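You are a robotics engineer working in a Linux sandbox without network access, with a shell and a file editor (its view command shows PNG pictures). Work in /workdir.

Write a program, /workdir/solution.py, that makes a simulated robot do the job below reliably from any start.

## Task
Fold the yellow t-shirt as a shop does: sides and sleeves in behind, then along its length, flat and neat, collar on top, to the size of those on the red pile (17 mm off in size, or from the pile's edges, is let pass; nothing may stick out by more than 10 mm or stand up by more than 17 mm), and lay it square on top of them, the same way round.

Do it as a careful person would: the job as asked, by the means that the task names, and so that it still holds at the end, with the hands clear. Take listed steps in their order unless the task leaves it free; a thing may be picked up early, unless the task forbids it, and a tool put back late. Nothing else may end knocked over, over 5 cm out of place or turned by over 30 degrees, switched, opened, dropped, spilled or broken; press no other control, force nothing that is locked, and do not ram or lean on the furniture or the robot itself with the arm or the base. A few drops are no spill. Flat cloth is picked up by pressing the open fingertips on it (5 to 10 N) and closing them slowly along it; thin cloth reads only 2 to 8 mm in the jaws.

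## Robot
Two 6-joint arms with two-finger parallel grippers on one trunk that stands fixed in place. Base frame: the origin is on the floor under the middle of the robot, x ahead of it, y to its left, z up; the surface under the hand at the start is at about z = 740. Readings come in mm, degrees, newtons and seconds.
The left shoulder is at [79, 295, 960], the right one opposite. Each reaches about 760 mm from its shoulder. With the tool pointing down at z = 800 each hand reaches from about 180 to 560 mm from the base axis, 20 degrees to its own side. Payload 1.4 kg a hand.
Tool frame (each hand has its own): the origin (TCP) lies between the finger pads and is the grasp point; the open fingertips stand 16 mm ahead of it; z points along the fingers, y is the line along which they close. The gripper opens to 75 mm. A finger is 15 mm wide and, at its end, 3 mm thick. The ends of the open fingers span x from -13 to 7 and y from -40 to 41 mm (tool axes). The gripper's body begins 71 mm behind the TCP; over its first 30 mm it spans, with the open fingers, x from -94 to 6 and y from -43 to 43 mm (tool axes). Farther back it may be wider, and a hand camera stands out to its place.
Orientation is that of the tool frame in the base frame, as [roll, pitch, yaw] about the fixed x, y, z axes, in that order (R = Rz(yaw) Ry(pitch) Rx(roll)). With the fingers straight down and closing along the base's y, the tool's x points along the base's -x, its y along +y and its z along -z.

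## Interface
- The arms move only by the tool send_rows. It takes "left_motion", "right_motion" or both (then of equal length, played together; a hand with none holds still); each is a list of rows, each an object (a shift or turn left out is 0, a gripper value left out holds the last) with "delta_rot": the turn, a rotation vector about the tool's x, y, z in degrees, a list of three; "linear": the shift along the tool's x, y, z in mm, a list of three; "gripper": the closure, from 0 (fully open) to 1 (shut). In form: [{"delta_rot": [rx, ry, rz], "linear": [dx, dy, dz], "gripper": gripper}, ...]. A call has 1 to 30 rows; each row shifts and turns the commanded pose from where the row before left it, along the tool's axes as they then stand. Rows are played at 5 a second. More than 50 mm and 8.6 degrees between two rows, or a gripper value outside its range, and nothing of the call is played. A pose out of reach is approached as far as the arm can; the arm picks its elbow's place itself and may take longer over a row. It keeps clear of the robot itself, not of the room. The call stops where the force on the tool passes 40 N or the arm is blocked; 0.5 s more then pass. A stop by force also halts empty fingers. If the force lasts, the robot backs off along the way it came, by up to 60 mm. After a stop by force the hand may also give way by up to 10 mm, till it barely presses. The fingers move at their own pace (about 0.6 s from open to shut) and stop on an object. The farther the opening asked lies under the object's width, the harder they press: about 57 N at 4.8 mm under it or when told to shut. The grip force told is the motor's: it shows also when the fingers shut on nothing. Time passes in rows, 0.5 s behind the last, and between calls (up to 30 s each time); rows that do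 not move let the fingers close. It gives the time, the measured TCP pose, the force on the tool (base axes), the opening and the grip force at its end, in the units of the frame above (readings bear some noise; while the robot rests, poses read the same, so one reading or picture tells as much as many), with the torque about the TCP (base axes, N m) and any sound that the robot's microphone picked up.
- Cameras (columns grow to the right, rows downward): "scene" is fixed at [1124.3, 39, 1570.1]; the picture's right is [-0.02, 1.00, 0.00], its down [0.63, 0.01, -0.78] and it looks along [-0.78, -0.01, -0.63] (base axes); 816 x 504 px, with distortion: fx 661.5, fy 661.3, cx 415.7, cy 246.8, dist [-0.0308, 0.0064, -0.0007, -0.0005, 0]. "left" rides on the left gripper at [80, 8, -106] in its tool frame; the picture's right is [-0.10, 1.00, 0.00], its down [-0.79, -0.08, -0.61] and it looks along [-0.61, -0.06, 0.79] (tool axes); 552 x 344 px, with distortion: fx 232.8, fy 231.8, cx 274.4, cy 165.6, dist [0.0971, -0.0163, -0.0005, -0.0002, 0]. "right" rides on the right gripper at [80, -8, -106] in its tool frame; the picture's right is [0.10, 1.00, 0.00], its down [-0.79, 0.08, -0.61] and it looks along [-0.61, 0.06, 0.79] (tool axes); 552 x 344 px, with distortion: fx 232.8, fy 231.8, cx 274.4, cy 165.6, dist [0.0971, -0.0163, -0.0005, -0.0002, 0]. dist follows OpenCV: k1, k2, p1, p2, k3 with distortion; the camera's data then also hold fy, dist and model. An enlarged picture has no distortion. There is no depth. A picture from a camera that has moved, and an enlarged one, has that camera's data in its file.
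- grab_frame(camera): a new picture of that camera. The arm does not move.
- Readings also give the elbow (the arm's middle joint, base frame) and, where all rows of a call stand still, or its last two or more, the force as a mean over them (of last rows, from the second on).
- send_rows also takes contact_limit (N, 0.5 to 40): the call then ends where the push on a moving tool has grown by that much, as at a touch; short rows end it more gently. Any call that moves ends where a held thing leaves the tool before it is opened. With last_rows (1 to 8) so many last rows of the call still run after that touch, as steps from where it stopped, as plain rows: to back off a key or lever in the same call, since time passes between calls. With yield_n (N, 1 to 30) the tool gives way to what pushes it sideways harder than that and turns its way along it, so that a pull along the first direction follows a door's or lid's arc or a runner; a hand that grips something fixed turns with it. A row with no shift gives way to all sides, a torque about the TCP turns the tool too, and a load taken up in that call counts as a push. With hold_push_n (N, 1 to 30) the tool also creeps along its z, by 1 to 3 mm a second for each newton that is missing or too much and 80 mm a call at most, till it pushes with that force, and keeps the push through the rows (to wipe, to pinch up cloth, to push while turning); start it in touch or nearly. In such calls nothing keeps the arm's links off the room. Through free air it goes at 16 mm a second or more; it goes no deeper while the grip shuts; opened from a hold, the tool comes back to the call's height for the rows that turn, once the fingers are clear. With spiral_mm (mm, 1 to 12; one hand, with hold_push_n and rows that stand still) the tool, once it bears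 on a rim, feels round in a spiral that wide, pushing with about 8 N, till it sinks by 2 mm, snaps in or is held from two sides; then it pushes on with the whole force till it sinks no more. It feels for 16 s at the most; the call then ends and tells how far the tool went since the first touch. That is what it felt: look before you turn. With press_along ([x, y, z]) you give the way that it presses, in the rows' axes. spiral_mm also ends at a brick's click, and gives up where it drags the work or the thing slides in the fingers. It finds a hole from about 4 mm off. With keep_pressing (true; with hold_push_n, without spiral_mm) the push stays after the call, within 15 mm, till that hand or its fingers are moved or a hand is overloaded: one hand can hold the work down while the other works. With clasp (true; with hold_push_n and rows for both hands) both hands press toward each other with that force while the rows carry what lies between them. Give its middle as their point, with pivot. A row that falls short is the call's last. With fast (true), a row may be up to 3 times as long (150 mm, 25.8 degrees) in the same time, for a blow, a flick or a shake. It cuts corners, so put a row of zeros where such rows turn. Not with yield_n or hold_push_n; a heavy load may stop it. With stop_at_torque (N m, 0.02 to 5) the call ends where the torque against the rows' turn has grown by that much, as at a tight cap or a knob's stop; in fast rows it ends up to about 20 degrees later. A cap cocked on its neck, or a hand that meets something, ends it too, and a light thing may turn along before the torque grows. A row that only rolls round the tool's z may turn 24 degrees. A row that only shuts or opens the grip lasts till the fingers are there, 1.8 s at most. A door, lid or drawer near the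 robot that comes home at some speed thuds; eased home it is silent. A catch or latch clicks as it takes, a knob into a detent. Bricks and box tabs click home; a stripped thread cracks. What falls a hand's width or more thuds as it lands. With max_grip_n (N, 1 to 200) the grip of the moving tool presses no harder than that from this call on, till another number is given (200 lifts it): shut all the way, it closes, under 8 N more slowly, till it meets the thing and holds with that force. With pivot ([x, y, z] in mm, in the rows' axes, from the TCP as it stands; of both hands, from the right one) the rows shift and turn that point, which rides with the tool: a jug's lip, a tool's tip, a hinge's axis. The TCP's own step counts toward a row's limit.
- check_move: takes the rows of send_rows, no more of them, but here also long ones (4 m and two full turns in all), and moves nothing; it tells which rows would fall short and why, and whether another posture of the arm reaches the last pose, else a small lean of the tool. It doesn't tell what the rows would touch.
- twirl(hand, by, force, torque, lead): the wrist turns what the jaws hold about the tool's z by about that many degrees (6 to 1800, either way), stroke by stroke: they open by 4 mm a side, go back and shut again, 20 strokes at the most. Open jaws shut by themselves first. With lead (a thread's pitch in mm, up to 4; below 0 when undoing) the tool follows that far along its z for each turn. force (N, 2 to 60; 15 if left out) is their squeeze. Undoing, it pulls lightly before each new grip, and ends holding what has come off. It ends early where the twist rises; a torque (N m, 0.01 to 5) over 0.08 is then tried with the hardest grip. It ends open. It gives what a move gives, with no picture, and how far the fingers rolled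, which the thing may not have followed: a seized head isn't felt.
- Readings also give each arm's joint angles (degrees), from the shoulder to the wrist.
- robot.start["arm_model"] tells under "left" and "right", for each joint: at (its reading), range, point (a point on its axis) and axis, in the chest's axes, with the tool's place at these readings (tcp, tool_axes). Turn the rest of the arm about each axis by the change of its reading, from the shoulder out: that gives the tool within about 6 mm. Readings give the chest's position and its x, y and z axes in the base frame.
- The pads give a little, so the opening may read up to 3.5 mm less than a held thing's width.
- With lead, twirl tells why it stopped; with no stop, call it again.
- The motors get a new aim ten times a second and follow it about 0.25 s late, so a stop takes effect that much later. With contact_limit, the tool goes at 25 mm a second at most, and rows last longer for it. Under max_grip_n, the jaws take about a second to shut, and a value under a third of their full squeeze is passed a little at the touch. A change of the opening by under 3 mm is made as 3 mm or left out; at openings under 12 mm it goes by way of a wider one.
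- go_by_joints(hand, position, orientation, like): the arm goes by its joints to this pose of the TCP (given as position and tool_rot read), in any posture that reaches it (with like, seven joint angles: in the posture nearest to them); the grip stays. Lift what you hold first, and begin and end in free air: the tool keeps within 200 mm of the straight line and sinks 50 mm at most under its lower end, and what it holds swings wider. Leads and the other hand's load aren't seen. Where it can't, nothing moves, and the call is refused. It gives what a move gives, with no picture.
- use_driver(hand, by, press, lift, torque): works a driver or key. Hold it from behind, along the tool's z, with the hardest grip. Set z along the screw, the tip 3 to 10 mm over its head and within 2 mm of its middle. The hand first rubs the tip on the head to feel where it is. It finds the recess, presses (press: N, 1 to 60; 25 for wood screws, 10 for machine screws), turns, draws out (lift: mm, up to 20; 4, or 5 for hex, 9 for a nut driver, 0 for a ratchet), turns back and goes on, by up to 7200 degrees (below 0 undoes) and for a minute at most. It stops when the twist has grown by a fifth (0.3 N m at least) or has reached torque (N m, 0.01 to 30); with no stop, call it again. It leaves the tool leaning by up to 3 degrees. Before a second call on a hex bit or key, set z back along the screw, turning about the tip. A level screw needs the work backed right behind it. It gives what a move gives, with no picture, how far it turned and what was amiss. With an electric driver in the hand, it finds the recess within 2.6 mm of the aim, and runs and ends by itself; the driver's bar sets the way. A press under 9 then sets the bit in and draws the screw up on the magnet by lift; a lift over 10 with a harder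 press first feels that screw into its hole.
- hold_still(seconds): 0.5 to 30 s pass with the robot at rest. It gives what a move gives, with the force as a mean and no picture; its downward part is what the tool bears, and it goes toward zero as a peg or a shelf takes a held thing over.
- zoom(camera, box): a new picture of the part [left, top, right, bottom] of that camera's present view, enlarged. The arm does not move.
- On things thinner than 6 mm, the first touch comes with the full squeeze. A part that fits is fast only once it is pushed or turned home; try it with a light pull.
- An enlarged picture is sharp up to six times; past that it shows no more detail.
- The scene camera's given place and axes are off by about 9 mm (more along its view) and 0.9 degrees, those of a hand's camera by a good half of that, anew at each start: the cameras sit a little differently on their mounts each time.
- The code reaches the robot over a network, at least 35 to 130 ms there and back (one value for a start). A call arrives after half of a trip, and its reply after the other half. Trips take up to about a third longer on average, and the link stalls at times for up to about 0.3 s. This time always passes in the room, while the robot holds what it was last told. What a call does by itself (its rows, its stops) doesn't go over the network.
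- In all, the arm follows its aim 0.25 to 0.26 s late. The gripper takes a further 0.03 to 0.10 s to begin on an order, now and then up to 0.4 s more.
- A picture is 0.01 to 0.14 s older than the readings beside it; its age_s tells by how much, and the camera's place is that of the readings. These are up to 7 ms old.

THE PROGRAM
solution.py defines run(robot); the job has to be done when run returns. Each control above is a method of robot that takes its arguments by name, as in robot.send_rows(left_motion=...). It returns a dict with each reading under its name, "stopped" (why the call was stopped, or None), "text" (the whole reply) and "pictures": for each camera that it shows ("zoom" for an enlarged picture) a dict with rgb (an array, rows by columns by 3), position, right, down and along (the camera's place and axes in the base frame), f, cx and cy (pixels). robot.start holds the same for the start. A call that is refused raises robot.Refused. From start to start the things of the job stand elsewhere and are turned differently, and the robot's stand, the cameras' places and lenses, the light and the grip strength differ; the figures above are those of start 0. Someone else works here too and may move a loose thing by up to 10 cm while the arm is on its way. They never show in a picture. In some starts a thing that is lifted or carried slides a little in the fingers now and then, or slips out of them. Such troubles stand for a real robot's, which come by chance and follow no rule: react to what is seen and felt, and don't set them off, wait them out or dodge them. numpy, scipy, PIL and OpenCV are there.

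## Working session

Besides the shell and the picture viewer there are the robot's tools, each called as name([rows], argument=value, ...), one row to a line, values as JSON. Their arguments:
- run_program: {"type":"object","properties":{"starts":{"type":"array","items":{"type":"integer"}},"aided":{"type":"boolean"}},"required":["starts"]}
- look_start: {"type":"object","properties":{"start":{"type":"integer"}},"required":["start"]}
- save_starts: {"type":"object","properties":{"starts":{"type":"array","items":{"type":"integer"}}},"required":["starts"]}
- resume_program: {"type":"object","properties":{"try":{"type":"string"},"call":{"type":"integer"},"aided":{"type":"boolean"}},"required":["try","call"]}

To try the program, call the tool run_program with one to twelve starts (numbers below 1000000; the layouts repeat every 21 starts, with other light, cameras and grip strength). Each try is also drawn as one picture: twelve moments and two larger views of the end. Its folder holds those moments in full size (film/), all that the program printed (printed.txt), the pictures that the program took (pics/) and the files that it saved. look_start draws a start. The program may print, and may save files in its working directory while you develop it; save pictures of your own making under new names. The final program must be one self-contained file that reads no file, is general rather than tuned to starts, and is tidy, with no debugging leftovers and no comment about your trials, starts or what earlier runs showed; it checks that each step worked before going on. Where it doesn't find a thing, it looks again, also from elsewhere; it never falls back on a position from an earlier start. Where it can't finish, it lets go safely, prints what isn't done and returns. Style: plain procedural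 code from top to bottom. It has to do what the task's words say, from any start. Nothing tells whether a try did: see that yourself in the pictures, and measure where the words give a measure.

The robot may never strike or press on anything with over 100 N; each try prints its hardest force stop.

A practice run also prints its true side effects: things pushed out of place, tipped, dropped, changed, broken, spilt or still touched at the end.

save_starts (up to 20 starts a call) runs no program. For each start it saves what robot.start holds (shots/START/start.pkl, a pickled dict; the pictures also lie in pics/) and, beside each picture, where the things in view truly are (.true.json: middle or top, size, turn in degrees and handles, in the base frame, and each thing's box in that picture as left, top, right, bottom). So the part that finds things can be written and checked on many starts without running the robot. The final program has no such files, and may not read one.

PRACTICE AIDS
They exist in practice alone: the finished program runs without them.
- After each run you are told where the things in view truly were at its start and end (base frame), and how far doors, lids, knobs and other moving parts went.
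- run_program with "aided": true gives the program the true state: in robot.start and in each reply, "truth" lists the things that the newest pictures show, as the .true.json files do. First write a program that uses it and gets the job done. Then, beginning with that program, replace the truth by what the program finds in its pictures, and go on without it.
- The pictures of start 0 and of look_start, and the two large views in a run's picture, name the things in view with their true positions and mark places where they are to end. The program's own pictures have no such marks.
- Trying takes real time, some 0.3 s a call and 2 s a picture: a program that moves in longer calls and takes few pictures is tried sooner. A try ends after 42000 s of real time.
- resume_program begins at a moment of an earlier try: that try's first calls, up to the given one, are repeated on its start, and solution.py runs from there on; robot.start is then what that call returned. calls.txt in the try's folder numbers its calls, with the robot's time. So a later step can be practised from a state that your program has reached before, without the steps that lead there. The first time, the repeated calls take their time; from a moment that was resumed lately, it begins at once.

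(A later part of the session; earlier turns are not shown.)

```bash
cd /workdir/dev; cat parts/p0_head.py parts/p1_arm.py parts/p7_run.py
```

```text
"""Spread a crumpled yellow t-shirt, fold it as a shop does and lay it on the red pile.

Lengths are in mm and angles in degrees; places are in the robot's base frame.
"""
import itertools
from types import SimpleNamespace

import cv2
import numpy as np
from scipy import ndimage
from scipy.optimize import least_squares, minimize
from scipy.spatial import cKDTree
from scipy.spatial.transform import Rotation

HANDS = ("left", "right")
SIDE = {"left": 1, "right": -1}
OTHER = {"left": "right", "right": "left"}
TABLE_HEIGHT = 740.0
PATIENCE = 1900.0                                        # seconds, after which no more is tried


class GiveUp(Exception):
    """A step could not be done; the text says which."""


class Spoilt(GiveUp):
    """The shirt doesn't lie as it should, and has to be spread out afresh."""


# ---------------------------------------------------------------- geometry

def turn(axis, degrees):
    """Rotation matrices about x, y or z (axis 0, 1 or 2)."""
    a = np.radians(np.asarray(degrees, float))
    i, j = (axis + 1) % 3, (axis + 2) % 3
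    m = np.zeros(a.shape + (3, 3))
    m[..., axis, axis] = 1
    m[..., i, i] = m[..., j, j] = np.cos(a)
    m[..., j, i] = np.sin(a)
    m[..., i, j] = -np.sin(a)
    return m


def twist(vector):
    return Rotation.from_rotvec(vector, degrees=True).as_matrix()


def length(v):
    return np.linalg.norm(v, axis=-1)


def unit(v):
    return v / np.maximum(length(v), 1e-9)[..., None]


def bearing(v):
    return np.degrees(np.arctan2(v[..., 1], v[..., 0]))


def heading(degrees):
    a = np.radians(degrees)
    return np.stack([np.cos(a), np.sin(a)], -1)


def wrap(degrees, period=360):
    return (degrees + period / 2) % period - period / 2


def at_height(xy, z):
    xy = np.asarray(xy, float)
    return np.stack(np.broadcast_arrays(xy[..., 0], xy[..., 1], z), -1)


def to_table(pose, points):
    """Points given in a flat frame (x, y, turn), as places on the table."""
    return np.asarray(points, float) @ turn(2, pose[2])[:2, :2].T + pose[:2]


def from_table(pose, points):
    return (np.asarray(points, float) - pose[:2]) @ turn(2, pose[2])[:2, :2]


def placed(poses, points):
    """Points given in each of many flat frames, as places on the table."""
    points = np.asarray(points, float)
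    along = heading(poses[:, None, 2])
    return poses[:, None, :2] + along * points[:, :1] + along[..., ::-1] * [-1, 1] * points[:, 1:]


def moved(poses, x, y=0.0, degrees=0.0):
    """One or many flat frames, shifted along their own axes and then turned."""
    along = heading(poses[..., 2])
    return at_height(poses[..., :2] + x * along + y * along[..., ::-1] * [-1, 1], poses[..., 2] + degrees)


def mirrored(point):
    return np.array([point, point], float) * [[1, 1], [1, -1]]


def corners_of(size):
    return np.asarray(size) / 2 * [[1, 1], [-1, 1], [-1, -1], [1, -1]]


def between(a, b, count):
    """So many even steps from a, left out, to b."""
    return np.linspace(a, b, max(int(np.ceil(count)), 1) + 1)[1:]


def disk(radius):
    return cv2.getStructuringElement(cv2.MORPH_ELLIPSE, (2 * radius + 1, 2 * radius + 1))
# ---------------------------------------------------------------- the arms

JOINT_LOW = np.array([-148.0, -88, 24, -88, 20, -118])
JOINT_HIGH = np.array([173.0, 118, 175, 88, 160, 118])
STIFFNESS = np.array([80.0, 80, 80, 10, 10, 10])         # N m per radian
UPPER_ARM, FOREARM, FOREARM_CRANK, WRIST = 264.0, 252.3, 13.76, 73.8
WRIST_TO_TIP = np.array([47.0, 0, 182.5])                # tool axes; the tip is midway between the fingertips
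TIP_TO_TCP = np.array([-3.0, 0, -16])
FULL_OPENING = 75.0
PLATFORM = np.array([[-60.0, -420, 833], [180, 420, 893]])
# Balls that cover a gripper and its camera: place from the tip in tool axes, and radius.
HAND_BALLS = np.array([[77.0, 0, -122, 20], [30, 0, -140, 16], [-47, 0, -135, 34], [-12, 30, -98, 16],
                       [-12, -30, -98, 16], [-82, 30, -98, 16], [-82, -30, -98, 16], [-18, 0, -55, 18]])
BALL_RADII = np.r_[[40.0, 40, 52, 40, 40, 42, 40, 36], HAND_BALLS[:, 3]]
PARKED = np.array([-55.0, -15, 95, 75, 90, 0])


def arm_model(hand, errors):
    """An arm with these errors: of its joints (offset, sag, play), of its camera and of its root."""
    offset, sag, play, camera_shift, camera_turn, shift, tilt = np.split(errors, [6, 12, 18, 21, 24, 27])
    return SimpleNamespace(side=SIDE[hand], root=[60, 300 * SIDE[hand], 960] + shift, upright=twist(np.r_[tilt, 0]),
                           offset=offset, sag=sag, play=play, camera_shift=camera_shift, camera_turn=camera_turn)


AS_TOLD = {hand: arm_model(hand, np.zeros(29)) for hand in HANDS}


def arm_chain(arm, q):
    """For joint angles: a point on each joint's axis, the axes, the tip's place and the tool's axes."""
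    q, s = np.moveaxis(np.asarray(q, float), -1, 0), arm.side
    plane = arm.upright @ turn(2, -s * q[0])
    shoulder = arm.root + 20 * plane[..., 0]
    elbow = shoulder + UPPER_ARM * (plane @ turn(1, q[1]))[..., 2]
    knuckle = elbow + FOREARM * (plane @ turn(1, q[1] + q[2] - FOREARM_CRANK))[..., 2]
    pitched = plane @ turn(1, q[1] + q[2] + q[3])
    wrist = knuckle + WRIST * pitched[..., 2]
    tool = pitched @ turn(0, -s * (q[4] - 90)) @ turn(2, -s * q[5])
    points = np.stack([shoulder - 20 * plane[..., 0], shoulder, elbow, knuckle, wrist, wrist], -2)
    axes = np.stack([-s * plane[..., 2]] + 3 * [plane[..., 1]] + [-s * pitched[..., 0], -s * tool[..., 2]], -2)
    return points, axes, wrist + tool @ WRIST_TO_TIP, tool


def tip_pose(arm, q):
    return arm_chain(arm, q)[2:]


def joints_for(arm, tip, tool):
    """Joint angles for a pose; beyond the arm's reach the elbow comes out straight, outside its range."""
    s = arm.side
    wrist = (tip - tool @ WRIST_TO_TIP - arm.root) @ arm.upright
    swing = bearing(wrist)
    m = turn(2, -swing) @ (arm.upright.T @ tool)
    pitch = (np.arctan2(m[..., 0, 2], m[..., 2, 2]) + 1) % (2 * np.pi) - 1
    out = length(wrist[..., :2]) - 20 - WRIST * np.sin(pitch)
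    up = wrist[..., 2] - WRIST * np.cos(pitch)
    bend = np.arccos(np.clip((out ** 2 + up ** 2 - UPPER_ARM ** 2 - FOREARM ** 2) / (2 * UPPER_ARM * FOREARM), -1, 1))
    shoulder = np.degrees(np.arctan2(out, up) - np.arctan2(FOREARM * np.sin(bend), UPPER_ARM + FOREARM * np.cos(bend)))
    elbow = np.degrees(bend) + FOREARM_CRANK
    return np.stack([-s * swing, shoulder, elbow, np.degrees(pitch) - shoulder - elbow,
                     90 + s * np.degrees(np.arcsin(np.clip(m[..., 1, 2], -1, 1))),
                     -s * np.degrees(np.arctan2(m[..., 1, 0], m[..., 1, 1]))], -1)


def pointing_down(yaw, lean=0.0, roll=0.0):
    """Tool axes with the fingers down and leaning toward yaw; with no roll the jaws close across that way."""
    return turn(2, yaw) @ turn(1, 180 - np.asarray(lean, float)) @ turn(2, roll)


def joint_room(arm, q):
    return np.minimum(q - arm.offset - JOINT_LOW, JOINT_HIGH - q + arm.offset).min(-1)


def arm_balls(arm, q):
    points, axes, tip, tool = arm_chain(arm, q)
    _, shoulder, elbow, knuckle, wrist, _ = np.moveaxis(points, -2, 0)
    links = [(2 * shoulder + elbow) / 3, (shoulder + 2 * elbow) / 3, elbow, (2 * elbow + knuckle) / 3,
             (elbow + 2 * knuckle) / 3, knuckle, wrist + 60 * arm.side * axes[..., 4, :], wrist]
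    return np.concatenate([np.stack(links, -2), tip[..., None, :] + HAND_BALLS[:, :3] @ np.swapaxes(tool, -1, -2)], -2)


def room_around(balls, floor):
    """Least gap from an arm to the robot's platform and to the level `floor`."""
    outside = np.maximum(np.maximum(PLATFORM[0] - balls, balls - PLATFORM[1]), 0)
    return (np.minimum(length(outside) - 14, balls[..., 2] - floor) - BALL_RADII)[..., 2:].min(-1)


def room_between(balls, others):
    squares = (balls ** 2).sum(-1)[..., None] + (others ** 2).sum(-1)[..., None, :] - 2 * balls @ np.swapaxes(others, -1, -2)
    return (np.sqrt(np.abs(squares)) - BALL_RADII[:, None] - BALL_RADII).min((-1, -2))


def weight_torques(arm, q):
    """Torque of the arm's own weight about each joint, N m."""
    points, axes, _, tool = arm_chain(arm, q)
    _, shoulder, elbow, knuckle, wrist, _ = np.moveaxis(points, -2, 0)
    masses = [(1.4, (shoulder + elbow) / 2), (0.95, (elbow + knuckle) / 2), (0.46, 0.2 * knuckle + 0.8 * wrist),
              (0.38, wrist), (0.7, wrist + tool @ [5, 0, 80])]
    return sum((np.cross(place[..., None, :] - points, [0, 0, -0.00981 * mass]) * axes).sum(-1) * (np.arange(6) <= link)
               for link, (mass, place) in enumerate(masses, 1))


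def joint_error(arm, torques):
    """How far the joints truly stand from their readings."""
    return arm.offset + arm.sag * torques + arm.play * np.tanh(torques / 0.05)


def pushing(arm, q, force):
    """The joint aim with which the soft arm, held at q, pushes its tip with this force."""
    points, axes, tip, _ = arm_chain(arm, q)
    return q + np.degrees((np.cross(tip[..., None, :] - points, force) * axes).sum(-1) / 1000 / STIFFNESS)


def as_read(arm, q):
    return q - joint_error(arm, weight_torques(arm, q))


def as_true(arm, q):
    return q + joint_error(arm, weight_torques(arm, q))


def read_joints(reply, hand):
    tool = Rotation.from_euler("xyz", reply[hand + "_tool_rot"], degrees=True).as_matrix()
    return joints_for(AS_TOLD[hand], reply[hand + "_position"] - tool @ TIP_TO_TCP, tool)


def joints_now(bot, hand):
    return as_true(bot.arms[hand], read_joints(bot.reply, hand))


def joints_aimed(bot, hand):
    return as_true(bot.arms[hand], bot.aim[hand])


def tip_now(bot, hand):
    return tip_pose(bot.arms[hand], joints_now(bot, hand))[0]


def row_steps(hand, path):
    """Shifts and turns of the TCP, in its own axes, along a path of joint angles."""
    tip, tool = tip_pose(AS_TOLD[hand], path)
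    back = np.swapaxes(tool[:-1], 1, 2)
    shifts = (back @ np.diff(tip + tool @ TIP_TO_TCP, axis=0)[..., None])[..., 0]
    return shifts, Rotation.from_matrix(back @ tool[1:]).as_rotvec(degrees=True)


def play(bot, paths, openings=(), speed=220.0):
    """Move the hands together through true joint angles, with an opening (or None) for each step.

    Steps too long for one row at this speed (mm a second, one for all steps or for each) are divided.
    Tells whether the move ran to its end.
    """
    count = max(len(path) for path in paths.values())
    paths = {hand: np.vstack([bot.aim[hand], as_read(bot.arms[hand], np.array(path))])[np.minimum(np.arange(count + 1), len(path))]
             for hand, path in paths.items()}
    parts = np.ones(count, int)
    for hand, path in paths.items():
        beyond_reach = np.maximum(JOINT_LOW[2] - path[1:, 2:3], 0)
        path[1:] = np.clip(path[1:] + beyond_reach * [0, -0.5, 1, -0.5, 0, 0], JOINT_LOW, JOINT_HIGH - 1.5)
        shifts, turns = row_steps(hand, path)
        parts = np.maximum(parts, np.ceil(np.maximum(5 * length(shifts) / speed, length(turns) / 17) - 0.1).astype(int))
    rows = {}
    for hand, path in paths.items():
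        fine = np.vstack([path[:1]] + [between(a, b, n) for a, b, n in zip(path, path[1:], parts)])
        rows[hand] = [{"linear": s.tolist(), "delta_rot": t.tolist()} for s, t in zip(*row_steps(hand, fine))]
        for index, opening in zip(np.cumsum(parts) - parts, openings):
            if opening is not None:
                rows[hand][index]["gripper"] = float(1 - opening / FULL_OPENING)
        bot.aim[hand] = path[-1]
    fast = any(length(row["linear"]) > 49.9 or length(row["delta_rot"]) > 8.55 for hand in rows for row in rows[hand])
    for first in range(0, parts.sum(), 30):
        bot.reply = bot.robot.send_rows(**{hand + "_motion": rows[hand][first:first + 30] for hand in rows}, fast=bool(fast))
        if bot.reply["stopped"] or "out of reach" in bot.reply["text"]:
            for hand in rows:
                bot.aim[hand] = read_joints(bot.reply, hand)
                bot.aim_lost.add(hand)
            return False
    return True


def shortfall(gaps):
    """By how much the gaps along each way (the last axis) get smaller than nothing and than they are at its ends."""
    return np.maximum(np.minimum(np.minimum(gaps[..., 0], gaps[..., -1]), 0)[..., None] - gaps, 0).max(-1)


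def travel(bot, goals, opening=None):
    """Bring hands through free air to these joint angles, by a way on which the arms meet nothing."""
    ways, balls, costs = {}, {}, {}
    for hand, arm in bot.arms.items():
        start = joints_aimed(bot, hand)
        goal = goals.get(hand, start)
        detours = np.random.default_rng(0).normal([0, -10, 0, 0, 0, 0], [22, 18, 18, 20, 15, 10], (150, 6))
        vias = np.vstack([(start + goal) / 2, start, goal, (start + goal) / 2 + detours, start + detours[:40], goal + detours[:40]])
        vias = np.clip(vias, JOINT_LOW + 4, JOINT_HIGH - 4) if hand in goals else start[None]
        q = np.swapaxes(np.concatenate([np.linspace(start, vias, 9), between(vias, goal, 8)]), 0, 1)
        own = arm_balls(arm, q)
        cost = (shortfall(room_around(own, bot.table_z + 60) - 5) + shortfall(tip_pose(arm, q)[0][..., 2] - bot.table_z - 130)
                + (np.diff(q, axis=1) ** 2).sum((1, 2)) / 500)
        kept = np.unique(np.r_[np.argsort(cost)[:90:3], np.arange(min(len(q), 3))])
        ways[hand], balls[hand], costs[hand] = q[kept], own[kept], cost[kept]
    total = costs["left"][:, None] + costs["right"] + shortfall(room_between(balls["left"][:, None], balls["right"]) - 28)
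    best = dict(zip(HANDS, np.unravel_index(total.argmin(), total.shape)))
    return play(bot, {hand: ways[hand][best[hand], [4, 8, 12, 16]] for hand in goals}, [opening], 480)


def regain_aim(bot):
    """After a move that was cut short the commanded pose is unknown: command a known one."""
    for hand in sorted(bot.aim_lost):
        tip, tool = tip_pose(AS_TOLD[hand], bot.aim[hand])
        try:
            bot.reply = bot.robot.go_by_joints(hand=hand, position=(tip + tool @ TIP_TO_TCP).tolist(),
                                               orientation=Rotation.from_matrix(tool).as_euler("xyz", degrees=True).tolist(),
                                               like=bot.reply[hand + "_joint angles"])
            bot.aim_lost.discard(hand)
        except bot.robot.Refused:
            bot.aim[hand] = read_joints(bot.reply, hand)
# ---------------------------------------------------------------- the job

def do_job(bot):
    """Spread, fold and stack the shirt, afresh while it doesn't come out well and there is time; gives what is amiss at the end."""
    survey(bot)
    find_pile(bot)
    while True:
        try:
            tow_onto_pile(bot, fold(bot, *spread(bot)))
            faults = tidy_on_pile(bot)
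        except Spoilt as reason:
            faults = [str(reason)]
        dev_spoilt(bot, faults)  #DEV
        if not faults or bot.reply["time_s"] > PATIENCE - 400:
            return faults


def run(robot):
    bot = wake(robot)
    try:
        faults = do_job(bot)
    except (GiveUp, robot.Refused) as reason:
        faults = [str(reason)]
        if any(holding(bot, hand) for hand in HANDS):
            let_go(bot, {hand: [] for hand in HANDS})
    print("Not done: " + "; ".join(faults) if faults else "The shirt is folded and lies on the pile.")
    travel(bot, dict.fromkeys(HANDS, PARKED), FULL_OPENING)
```

```bash
cd /workdir/dev; cat parts/p3_hands.py
```

```text
# ---------------------------------------------------------------- where the hands can work

UNFIT = 100.0                                            # the strain of a posture that can't be taken
EASY = 6.5                                               # the most strain for a move that has to be exact


def off_box(points, low, high):
    """Distance from points to a box, below 0 inside."""
    outside = np.maximum(low - points, points - high)
    return length(np.maximum(outside, 0)) + np.minimum(outside.max(-1), 0)


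def off_pile(bot, points):
    return off_box(from_table(bot.pile.pose, points), -bot.pile.size / 2, bot.pile.size / 2)


def off_platform(points):
    return off_box(points, PLATFORM[0, :2], PLATFORM[1, :2])


def lying_room(bot, points):
    """How far points lie inside the part of the table that is free and can be seen."""
    return np.minimum(np.minimum(table_room(bot, points) + 10, off_pile(bot, points) - 10), off_platform(points) + 20)


def pinching_room(bot, hand, points, jaws=None):
    """How far points lie inside the part of the table where a hand can pinch, with its jaws near a bearing if one is given."""
    way = points - bot.arms[hand].root[:2]
    reach = 662 if jaws is None else 545 + 1.3 * np.minimum(np.abs(wrap(bearing(way) - jaws, 180)) + 25, 90)
    return np.min([reach - length(way), off_platform(points) - 40, table_room(bot, points) - 20, off_pile(bot, points) - 35], 0)


def laying_room(bot, hand, points):
    """How far points lie inside the part of the table where a hand can put cloth down."""
    radius = length(points - bot.arms[hand].root[:2])
    return np.min([720 - radius, off_platform(points) - 40, off_pile(bot, points) - 35], 0)


def lifting_room(bot, hand, tips):
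    return np.minimum(765 - length(tips - bot.arms[hand].root), length(tips[..., :2] - bot.arms[hand].root[:2]) - 190)


def pair_room(bot, places):
    """Roughly the room between the arms with their hands at these places, by hand; below 0 where they meet or cross."""
    rooms = []
    for hand in HANDS:
        root = bot.arms[hand].root[:2]
        way, other = places[hand] - root, places[OTHER[hand]] - root
        along = np.clip((other * way).sum(-1) / length(way) ** 2, 0, 1)[..., None]
        behind = SIDE[hand] * wrap(bearing(other) - bearing(way)) > 0
        rooms.append(np.where(behind, -1, 1) * length(other - along * way))
    return np.where(np.maximum(*rooms) > 0, np.abs(rooms).min(0), -50) - 115


def ease(*rooms):
    """One figure for several margins, each given for a few points: the less, the easier."""
    return sum((np.exp(-np.maximum(room, 0) / 25) + np.maximum(-room, 0) / 4).sum(tuple(range(1, room.ndim))) for room in rooms)


def pinching_cost(bot, hands, poses, grips, jaws):
    """How hard it is for two hands to pinch at once; the grips and the bearing of the jaws are given in the frame of each pose."""
    places = dict(zip(hands, np.moveaxis(placed(poses, grips), 1, 0)))
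    return ease(pair_room(bot, places),
                *(pinching_room(bot, hand, places[hand], None if jaws is None else poses[:, 2] + jaws) for hand in hands))


def all_poses(bot):
    """Places on the table near the arms, each with every bearing, that of the pile among them."""
    poses = np.mgrid[0:860:20, -840:841:20, 0:360:7.5].reshape(3, -1).T + [0, 0, bot.pile.pose[2] % 7.5]
    return poses[(table_room(bot, poses[:, :2]) > 0) & (np.max([laying_room(bot, hand, poses[:, :2]) for hand in HANDS], 0) > -20)]


def best_few(poses, cost, count):
    """Indices of the cheapest poses that differ clearly from each other."""
    chosen = []
    for i in np.argsort(cost)[:600]:
        if all(length(poses[i, :2] - poses[j, :2]) + 3 * abs(wrap(poses[i, 2] - poses[j, 2])) > 45 for j in chosen):
            chosen.append(i)
    return chosen[:count]


# ---------------------------------------------------------------- postures for a move

PINCH_LEANS = np.array([-35.0, -25, -15, 0, 10, 20, 28, 35, 40, 44])
# Ways to hold a hand that carries cloth: its lean away from the shoulder, its lean sideways and its roll.
STANCES = np.array(list(itertools.product(range(-30, 121, 15), range(-60, 61, 20), range(-120, 121, 15))), float)


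def crowding(gap):
    return 3 * np.exp(-np.maximum(gap, 0) / 15) + (gap < 7) * (UNFIT - gap / 3)


def strain(bot, hand, q, others=None):
    """How ill postures suit an arm, by the room left to its joints and around its links."""
    arm = bot.arms[hand]
    balls = arm_balls(arm, q)
    gap = room_around(balls, np.where(off_pile(bot, balls[..., :2]) < BALL_RADII, bot.pile.top, bot.table_z))
    if others is not None:
        gap = np.minimum(gap, room_between(balls, others) - 16)
    room = joint_room(arm, q)
    return 3 * np.exp(-np.maximum(room, 0) / 7) + (room < 2) * (UNFIT - room) + crowding(gap)


def touching_postures(bot, hand, places, jaws, leans):
    """Postures with both fingertips on a level at these places, the jaws along these bearings."""
    tips = places + 7 * np.abs(np.sin(np.radians(leans)))[..., None] * [0, 0, 1]
    q = joints_for(bot.arms[hand], tips, pointing_down(jaws + 90, leans))
    return q, 0.5 * (leans / 40) ** 2 + 0.3 * (q[..., 5] / 90) ** 2


def stance_tools(arm, tips, stances):
    lean, sideways, roll = np.moveaxis(stances, -1, 0)
    return turn(2, bearing(tips - arm.root)) @ (turn(1, 180 - lean) @ turn(0, sideways) @ turn(2, roll))


def turn_about_vertical(tools, first):
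    m = tools @ first.T
    return np.degrees(np.arctan2(m[..., 1, 0] - m[..., 0, 1], m[..., 0, 0] + m[..., 1, 1]))


def plan_hand(bot, hand, tips, jaws, turns, slack, others):
    """Postures that pinch at the first of these places of the tip and go through the rest, and how far they miss what is wanted.

    The jaws should close along the bearing `jaws`, and then turn by `turns`. The two figures in `slack` tell
    by how many degrees each may be missed. Near the table the fingers should point down.
    """
    arm = bot.arms[hand]
    heights = tips[:, 2] - tips[[0, -1], 2].max()
    slacks = slack[1] * (1 + np.maximum(heights, 0) / 150)
    miss, leans = (x.ravel() for x in np.meshgrid(np.arange(0, 360, 10.0), PINCH_LEANS))
    q, cost = touching_postures(bot, hand, tips[0], jaws + miss, leans)
    rolls = q[:, 5:] + SIDE[hand] * (turns - wrap(bearing(tips - arm.root) - bearing(tips[0] - arm.root)))
    misses = (wrap(miss, 180) / slack[0]) ** 2
    best = np.argmin(cost + misses + strain(bot, hand, q, None if others is None else others[0])
                     + (np.maximum(np.abs(rolls) - 100, 0) / slacks).max(1) ** 2)
    start, first = q[best], tip_pose(arm, q[best])[1]

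    tips, others = tips[1:], None if others is None else others[1:]
    tools = stance_tools(arm, tips[:, None], STANCES)
    q = joints_for(arm, tips[:, None], tools)
    costs = (strain(bot, hand, q, None if others is None else others[:, None])
             + tools[..., 2, 2] * (0.4 + 2.5 * np.exp(-np.maximum(heights[1:, None], 0) / 60))
             + (wrap(turn_about_vertical(tools, first) - turns[1:, None]) / slacks[1:, None]) ** 2)
    kept = np.argsort(costs, 1)[:, :200]
    total, last, links = np.zeros(1), start[None], []
    for postures, cost, keep in zip(q, costs, kept):
        steps = total + (((postures[keep, None] - last) / 30) ** 2).sum(-1)
        links.append(steps.argmin(1))
        total, last = steps.min(1) + cost[keep], postures[keep]
    chosen = [total.argmin()]
    for link in links[:0:-1]:
        chosen.insert(0, link[chosen[0]])
    stances = STANCES[kept[np.arange(len(tips)), chosen]]
    rough, smooth = (joints_for(arm, tips, stance_tools(arm, tips, s))
                     for s in (stances, ndimage.gaussian_filter1d(stances, 0.8, axis=0, mode="nearest")))
    path = np.vstack([start, np.where(strain(bot, hand, smooth, others)[:, None] < UNFIT - 3, smooth, rough)])
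    twisted = wrap(turn_about_vertical(tip_pose(arm, path[-1])[1], first) - turns[-1])
    return path, misses[best] + 0.5 * (twisted / slack[1]) ** 2


def plan_move(bot, tracks, jaws, turns, slack, combs=None):
    """A move for one or two hands: each pinches at the start of its track, carries along it, opens and combs on.

    `tracks`, `jaws` and `combs` are given by hand; see plan_hand for the rest.
    """
    tracks = {hand: np.vstack([track, track[-1] + np.outer([0.5, 1], combs[hand] if combs else np.zeros(3))])
              for hand, track in tracks.items()}
    count = len(next(iter(tracks.values())))
    turns = np.r_[turns, [turns[-1]] * 2]
    balls = {hand: None if hand in tracks else arm_balls(bot.arms[hand], np.tile(PARKED, (count, 1))) for hand in HANDS}
    paths, misses = {}, {}
    for hand in list(tracks) * len(tracks):
        paths[hand], misses[hand] = plan_hand(bot, hand, tracks[hand], jaws[hand], turns, slack, balls[OTHER[hand]])
        balls[hand] = arm_balls(bot.arms[hand], paths[hand])
    total = sum(misses[hand] + strain(bot, hand, paths[hand], balls[OTHER[hand]]).max() for hand in paths)
    return SimpleNamespace(paths=paths, strain=total, opening=36.0, speeds=220.0, follows=np.zeros((2, 2)), trim=None,
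                           neck=None, face_up=None)


def easiest(moves):
    return min(moves, key=lambda move: move.strain)


def plan_draw(bot, starts, ends, level, jaws, swing):
    """The move that pinches the cloth's edge at one or two places on a level and draws it a short way, turning by `swing`."""
    share, heights = np.array([0, 0, 0.3, 0.7, 1, 1]), np.array([0, 16, 24, 24, 18, 12])
    tracks = [at_height(start + share[:, None] * (end - start), level + heights) for start, end in zip(starts, ends)]
    move = easiest(plan_move(bot, dict(zip(hands, tracks)), dict.fromkeys(hands, jaws), swing * share, (20, 10)) for hands in (HANDS, HANDS[::-1]))
    move.follows, move.speeds = np.eye(2), 120.0
    return move


def shifted(bot, hand, q, shift):
    tip, tool = tip_pose(bot.arms[hand], q)
    return joints_for(bot.arms[hand], tip + shift, tool)


def backed_off(bot, postures, heights):
    """For each hand's posture the postures that raise it by these heights, drawn back along its fingers as far as the arms need."""
    options, costs, balls = {}, {}, {}
    share = np.linspace(0, 1, 5)[:, None, None]
    for hand in HANDS:
        options[hand], costs[hand] = PARKED[None, None], np.zeros(1)
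        if hand in postures:
            fingers = tip_pose(bot.arms[hand], postures[hand])[1][:, 2]
            ways = (1 - share) * [0, 0, 1] + share * fingers / min(fingers[2], -0.6)
            options[hand] = shifted(bot, hand, postures[hand], np.array(heights, float)[:, None] * ways)
            costs[hand] = strain(bot, hand, options[hand]).mean(1) + share.ravel()
        balls[hand] = arm_balls(bot.arms[hand], options[hand])
    total = costs["left"][:, None] + costs["right"] + crowding(room_between(balls["left"][:, None], balls["right"]) - 16).mean(-1)
    best = dict(zip(HANDS, np.unravel_index(total.argmin(), total.shape)))
    return {hand: list(options[hand][best[hand]]) for hand in postures}


# ---------------------------------------------------------------- pinching and carrying

PINCH_FORCE = 7.0


def holding(bot, hand):
    return 0.8 < bot.reply[hand + "_gripper_width"] < 25


def come_down(bot, paths, heights, opening):
    """Bring the hands above the starts of their paths; a hand with none goes out of the way.

    Gives the postures at these heights through which they go on down, or None if they didn't get there.
    """
    ways = backed_off(bot, {hand: path[0] for hand, path in paths.items()}, (120, *heights))
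    for _ in range(2):
        arrived = travel(bot, {hand: ways[hand][0] if hand in ways else PARKED for hand in HANDS}, opening)
        regain_aim(bot)
        if arrived:
            return {hand: way[1:] for hand, way in ways.items()}


def pinch(bot, move):
    """Press the open fingertips on the cloth and close them slowly. Tells whether all hands hold cloth."""
    ways = come_down(bot, move.paths, (30, 4), move.opening)
    if not ways:
        return False
    for hand, path in move.paths.items():
        ways[hand] += [pushing(bot.arms[hand], path[0], [0, 0, -force]) for force in PINCH_FORCE + np.r_[-4, 0.15 * np.arange(-3, 4)]]
    return (play(bot, ways, [None] * 5 + [*between(move.opening, 13, 3), 0], np.r_[260, [130] * 9])
            and all(holding(bot, hand) for hand in ways))


def let_go(bot, combs):
    """Open the fingers, comb on through the postures given for each hand, and lift the hands off the cloth."""
    regain_aim(bot)
    paths = {hand: [shifted(bot, hand, joints_aimed(bot, hand), [0, 0, z]) for z in (0.5, 0)] + list(comb) for hand, comb in combs.items()}
    lifts = backed_off(bot, {hand: path[-1] for hand, path in paths.items()}, (25, 75, 140))
    slow = max(len(path) for path in paths.values()) + 1
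    play(bot, {hand: paths[hand] + lifts[hand] for hand in paths}, [32], np.r_[[140] * slow, 300, 450])


def onto_marks(bot, marks):
    """The shifts that bring the hands to their marks."""
    return {hand: np.clip(mark - tip_now(bot, hand), -15, 15) for hand, mark in marks.items()}


def carry_out(bot, move):
    """Pinch, carry and let go. Tells whether the cloth stayed in the fingers all the way.

    Where a hand has pinched a little off its mark, its track ends off by the matrix `move.follows` times as much.
    Before the hands let go, `move.trim(bot, marks)`, if given, tells how they still have to shift.
    """
    dev_move(bot, move)  #DEV
    if not pinch(bot, move):
        dev_note(bot, "missed", move)  #DEV
        let_go(bot, {hand: [] for hand in move.paths})
        return False
    dev_note(bot, "got", move)  #DEV
    paths = {}
    for hand, path in move.paths.items():
        off = (tip_now(bot, hand) - tip_pose(bot.arms[hand], path[0])[0])[:2]
        paths[hand] = shifted(bot, hand, path[1:], at_height(between(off, move.follows @ off, len(path) - 1), 0))
    marks = {hand: tip_pose(bot.arms[hand], path[-3])[0] for hand, path in paths.items()}
    done = (play(bot, {hand: path[:-2] for hand, path in paths.items()}, speed=move.speeds)
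            and all(holding(bot, hand) for hand in paths))
    dev_note(bot, "laid" if done else "lost", move)  #DEV
    if not done and any(holding(bot, hand) for hand in paths):
        regain_aim(bot)
        reached = sum(length(tip_pose(bot.arms[hand], path[:-3])[0] - tip_now(bot, hand)) for hand, path in paths.items()).argmin()
        play(bot, {hand: path[reached + 1:-2] for hand, path in paths.items()})
    for _ in range(2 if done and move.trim else 0):
        shifts = move.trim(bot, marks)
        dev_say("   trim", shifts, {h: tip_now(bot, h) - m for h, m in marks.items()})  #DEV
        trimmed = {hand: shifted(bot, hand, path[-3:], shifts[hand]) for hand, path in paths.items()}
        balls = [arm_balls(bot.arms[hand], trimmed.get(hand, PARKED)) for hand in HANDS]
        if max(length(shift) for shift in shifts.values()) < 6 or room_between(*balls).min() < 12:
            break
        paths = trimmed
        if not play(bot, {hand: path[:1] for hand, path in paths.items()}, speed=110):
            break
    dev_trimmed(bot, move, marks, done)  #DEV
    let_go(bot, {hand: path[-2:] if done else [] for hand, path in paths.items()})
    return done


# ---------------------------------------------------------------- sliding the shirt to where the arms can work

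SLIDE_FORCE = 5.0


def sliding_postures(bot, hand, track, angles):
    """A few ways, each with its strain, to keep the open fingertips on cloth that moves along a track and turns by these angles."""
    leans = np.arange(-35, 51, 2.5)
    jaws = np.arange(0, 360, 15.0)[:, None, None] + angles[:, None]
    q, cost = touching_postures(bot, hand, at_height(track[:, None], bot.table_z + 4), jaws, leans)
    cost = cost + strain(bot, hand, q)
    pick = np.round(ndimage.gaussian_filter1d(cost.argmin(2).astype(float), 0.8, axis=1, mode="nearest")).astype(int)
    q, cost = np.take_along_axis(q, pick[..., None, None], 2)[:, :, 0], np.take_along_axis(cost, pick[..., None], 2)[..., 0]
    cost = cost.max(1) + UNFIT * (np.abs(np.diff(q, axis=1)).max((1, 2)) > 60)
    return [(cost[i], q[i]) for i in np.argsort(cost)[:6]]


def places_to_press(bot, shirt, poses):
    """Choices of hands and of points in the shirt's frame by which it can be drawn through these poses, each with a cost."""
    cloth = from_table(poses[0], shirt.points[::150])
    if np.ptp(cloth, axis=0).max() < 300:
        middle = to_table(poses[-1], cloth.mean(0))
        return [((hand,), from_table(poses[-1], [middle + offset * unit(bot.arms[hand].root[:2] - middle)]), offset / 20)
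                for offset in (0, 40) for hand in HANDS]
    points = np.mgrid[-450:450:25, -250:251:25].reshape(2, -1).T.astype(float)
    points = points[map_value(shirt.distance, to_table(poses[0], points)) < -48]
    left, right = (x.ravel() for x in np.indices((len(points),) * 2))
    tracks = np.moveaxis(placed(poses, points), 1, 0)
    cost = (245 / (length(points[left] - points[right]) + 1)) ** 4
    for before, after in (poses[:2], poses[-2:]):
        ways = unit(from_table(before, to_table(after, cloth)) - cloth)
        pushed = np.maximum(((cloth - points[:, None]) * ways).sum(-1), 0) + 0.4 * length(cloth - points[:, None])
        cost += (np.minimum(pushed[left], pushed[right]) ** 2).mean(1) / 80 ** 2
    cost += 3 * (ease(pinching_room(bot, "left", tracks) - 25)[left] + ease(pinching_room(bot, "right", tracks) - 25)[right]
                 + ease(pair_room(bot, {"left": tracks[left], "right": tracks[right]}) - 15)) / len(poses)
    return [(HANDS, points[[left[i], right[i]]], (cost[i] - cost.min()) / 2) for i in np.argsort(cost)[:40:10]]


def plan_slide(bot, shirt, pose, goal, swing):
    """The move that presses on the shirt and slides it to a goal, while its middle goes straight and it turns by `swing`."""
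    middle = from_table(pose, shirt.points.mean(0))
    first, last = moved(pose, *middle), np.r_[to_table(goal, middle), pose[2] + swing]
    poses = moved(np.linspace(first, last, int(max(length(last[:2] - first[:2]) / 35, abs(swing) / 9, 2)) + 2), *-middle)
    rooms = lying_room(bot, placed(poses, from_table(pose, shirt.outline[::8]))).min(1)
    best = SimpleNamespace(strain=np.inf)
    if rooms.min() < min(rooms[0], rooms[-1], 0) - 8:
        return best
    for hands, points, extra in places_to_press(bot, shirt, poses):
        tracks = np.moveaxis(placed(poses, points), 1, 0)
        for choice in itertools.product(*(sliding_postures(bot, hand, track, poses[:, 2]) for hand, track in zip(hands, tracks))):
            paths = {hand: q for hand, (_, q) in zip(hands, choice)}
            gap = room_between(*(arm_balls(bot.arms[hand], paths.get(hand, PARKED)) for hand in HANDS)).min()
            total = extra + sum(cost for cost, _ in choice) + crowding(gap - 16)
            if total < best.strain:
                best = SimpleNamespace(strain=total, paths=paths, goal=poses[-1])
        if best.strain < 2.5:
            break
    return best


def slide(bot, move):
    dev_move(bot, move)  #DEV
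    ways = come_down(bot, move.paths, (40, 12), FULL_OPENING)
    if not ways:
        return
    for hand, q in move.paths.items():
        ahead = unit(np.gradient(tip_pose(bot.arms[hand], q)[0] * [1, 1, 0], axis=0))
        ahead[0] = 0
        ways[hand] += [q[0], *pushing(bot.arms[hand], q, SLIDE_FORCE * (0.4 * ahead[:, None] - [0, 0, 1]))]
    play(bot, ways, speed=np.r_[260, 130, 130, 130, [200] * (len(q) - 1)])
    dev_note(bot, "slid", move)  #DEV
    regain_aim(bot)
    play(bot, backed_off(bot, {hand: joints_now(bot, hand) for hand in ways}, (1, 30, 110)), speed=np.array([200, 200, 400]))


def make_way(bot, shirt, pose, cost_at, plan_at, present):
    """Slide the shirt toward a pose at which the next move is easy, and give the pose that it should then have.

    `cost_at` tells roughly how hard that move is at many poses, and `plan_at` plans it at one; `present` is its strain as things are.
    """
    middle = from_table(pose, shirt.points.mean(0))
    rim = cv2.approxPolyDP(cv2.convexHull(from_table(pose, shirt.outline).astype(np.float32)), 10, True)[:, 0]
    rim = np.vstack([rim, (rim + np.roll(rim, 1, 0)) / 2])
    middles = all_poses(bot)
    goals = moved(middles, *-middle)
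    rooms = lying_room(bot, placed(goals, rim)).min(1)
    middles, goals, rooms = (x[rooms > -15] for x in (middles, goals, rooms))
    cost = (cost_at(goals) + ease(rooms) + length(middles[:, :2] - shirt.points.mean(0)) / 250
            + np.abs(wrap(goals[:, 2] - pose[2])) / 60
            + ease(np.max([715 - length(middles[:, :2] - bot.arms[hand].root[:2]) for hand in HANDS], 0)))
    goals = goals[best_few(middles, cost, 6)]
    strains = np.array([plan_at(goal).strain for goal in goals])
    goals = goals[(strains < max(EASY - 2, strains.min() + 1)) & (strains < max(EASY - 2, present - 4))]
    for share, goal in itertools.product((1, 0.7, 0.45, 0.25), goals):
        swing = wrap(goal[2] - pose[2])
        for swing in [swing, swing - 360 * np.sign(swing)][:1 + (abs(swing) > 140)]:
            partway = np.r_[(1 - share) * to_table(pose, middle) + share * to_table(goal, middle), pose[2] + share * swing]
            move = plan_slide(bot, shirt, pose, moved(partway, *-middle), share * swing)
            if move.strain < 7:
                dev_say("make way", pose, "->", goal, "share", share)  #DEV
                slide(bot, move)
                return move.goal
    return None
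```

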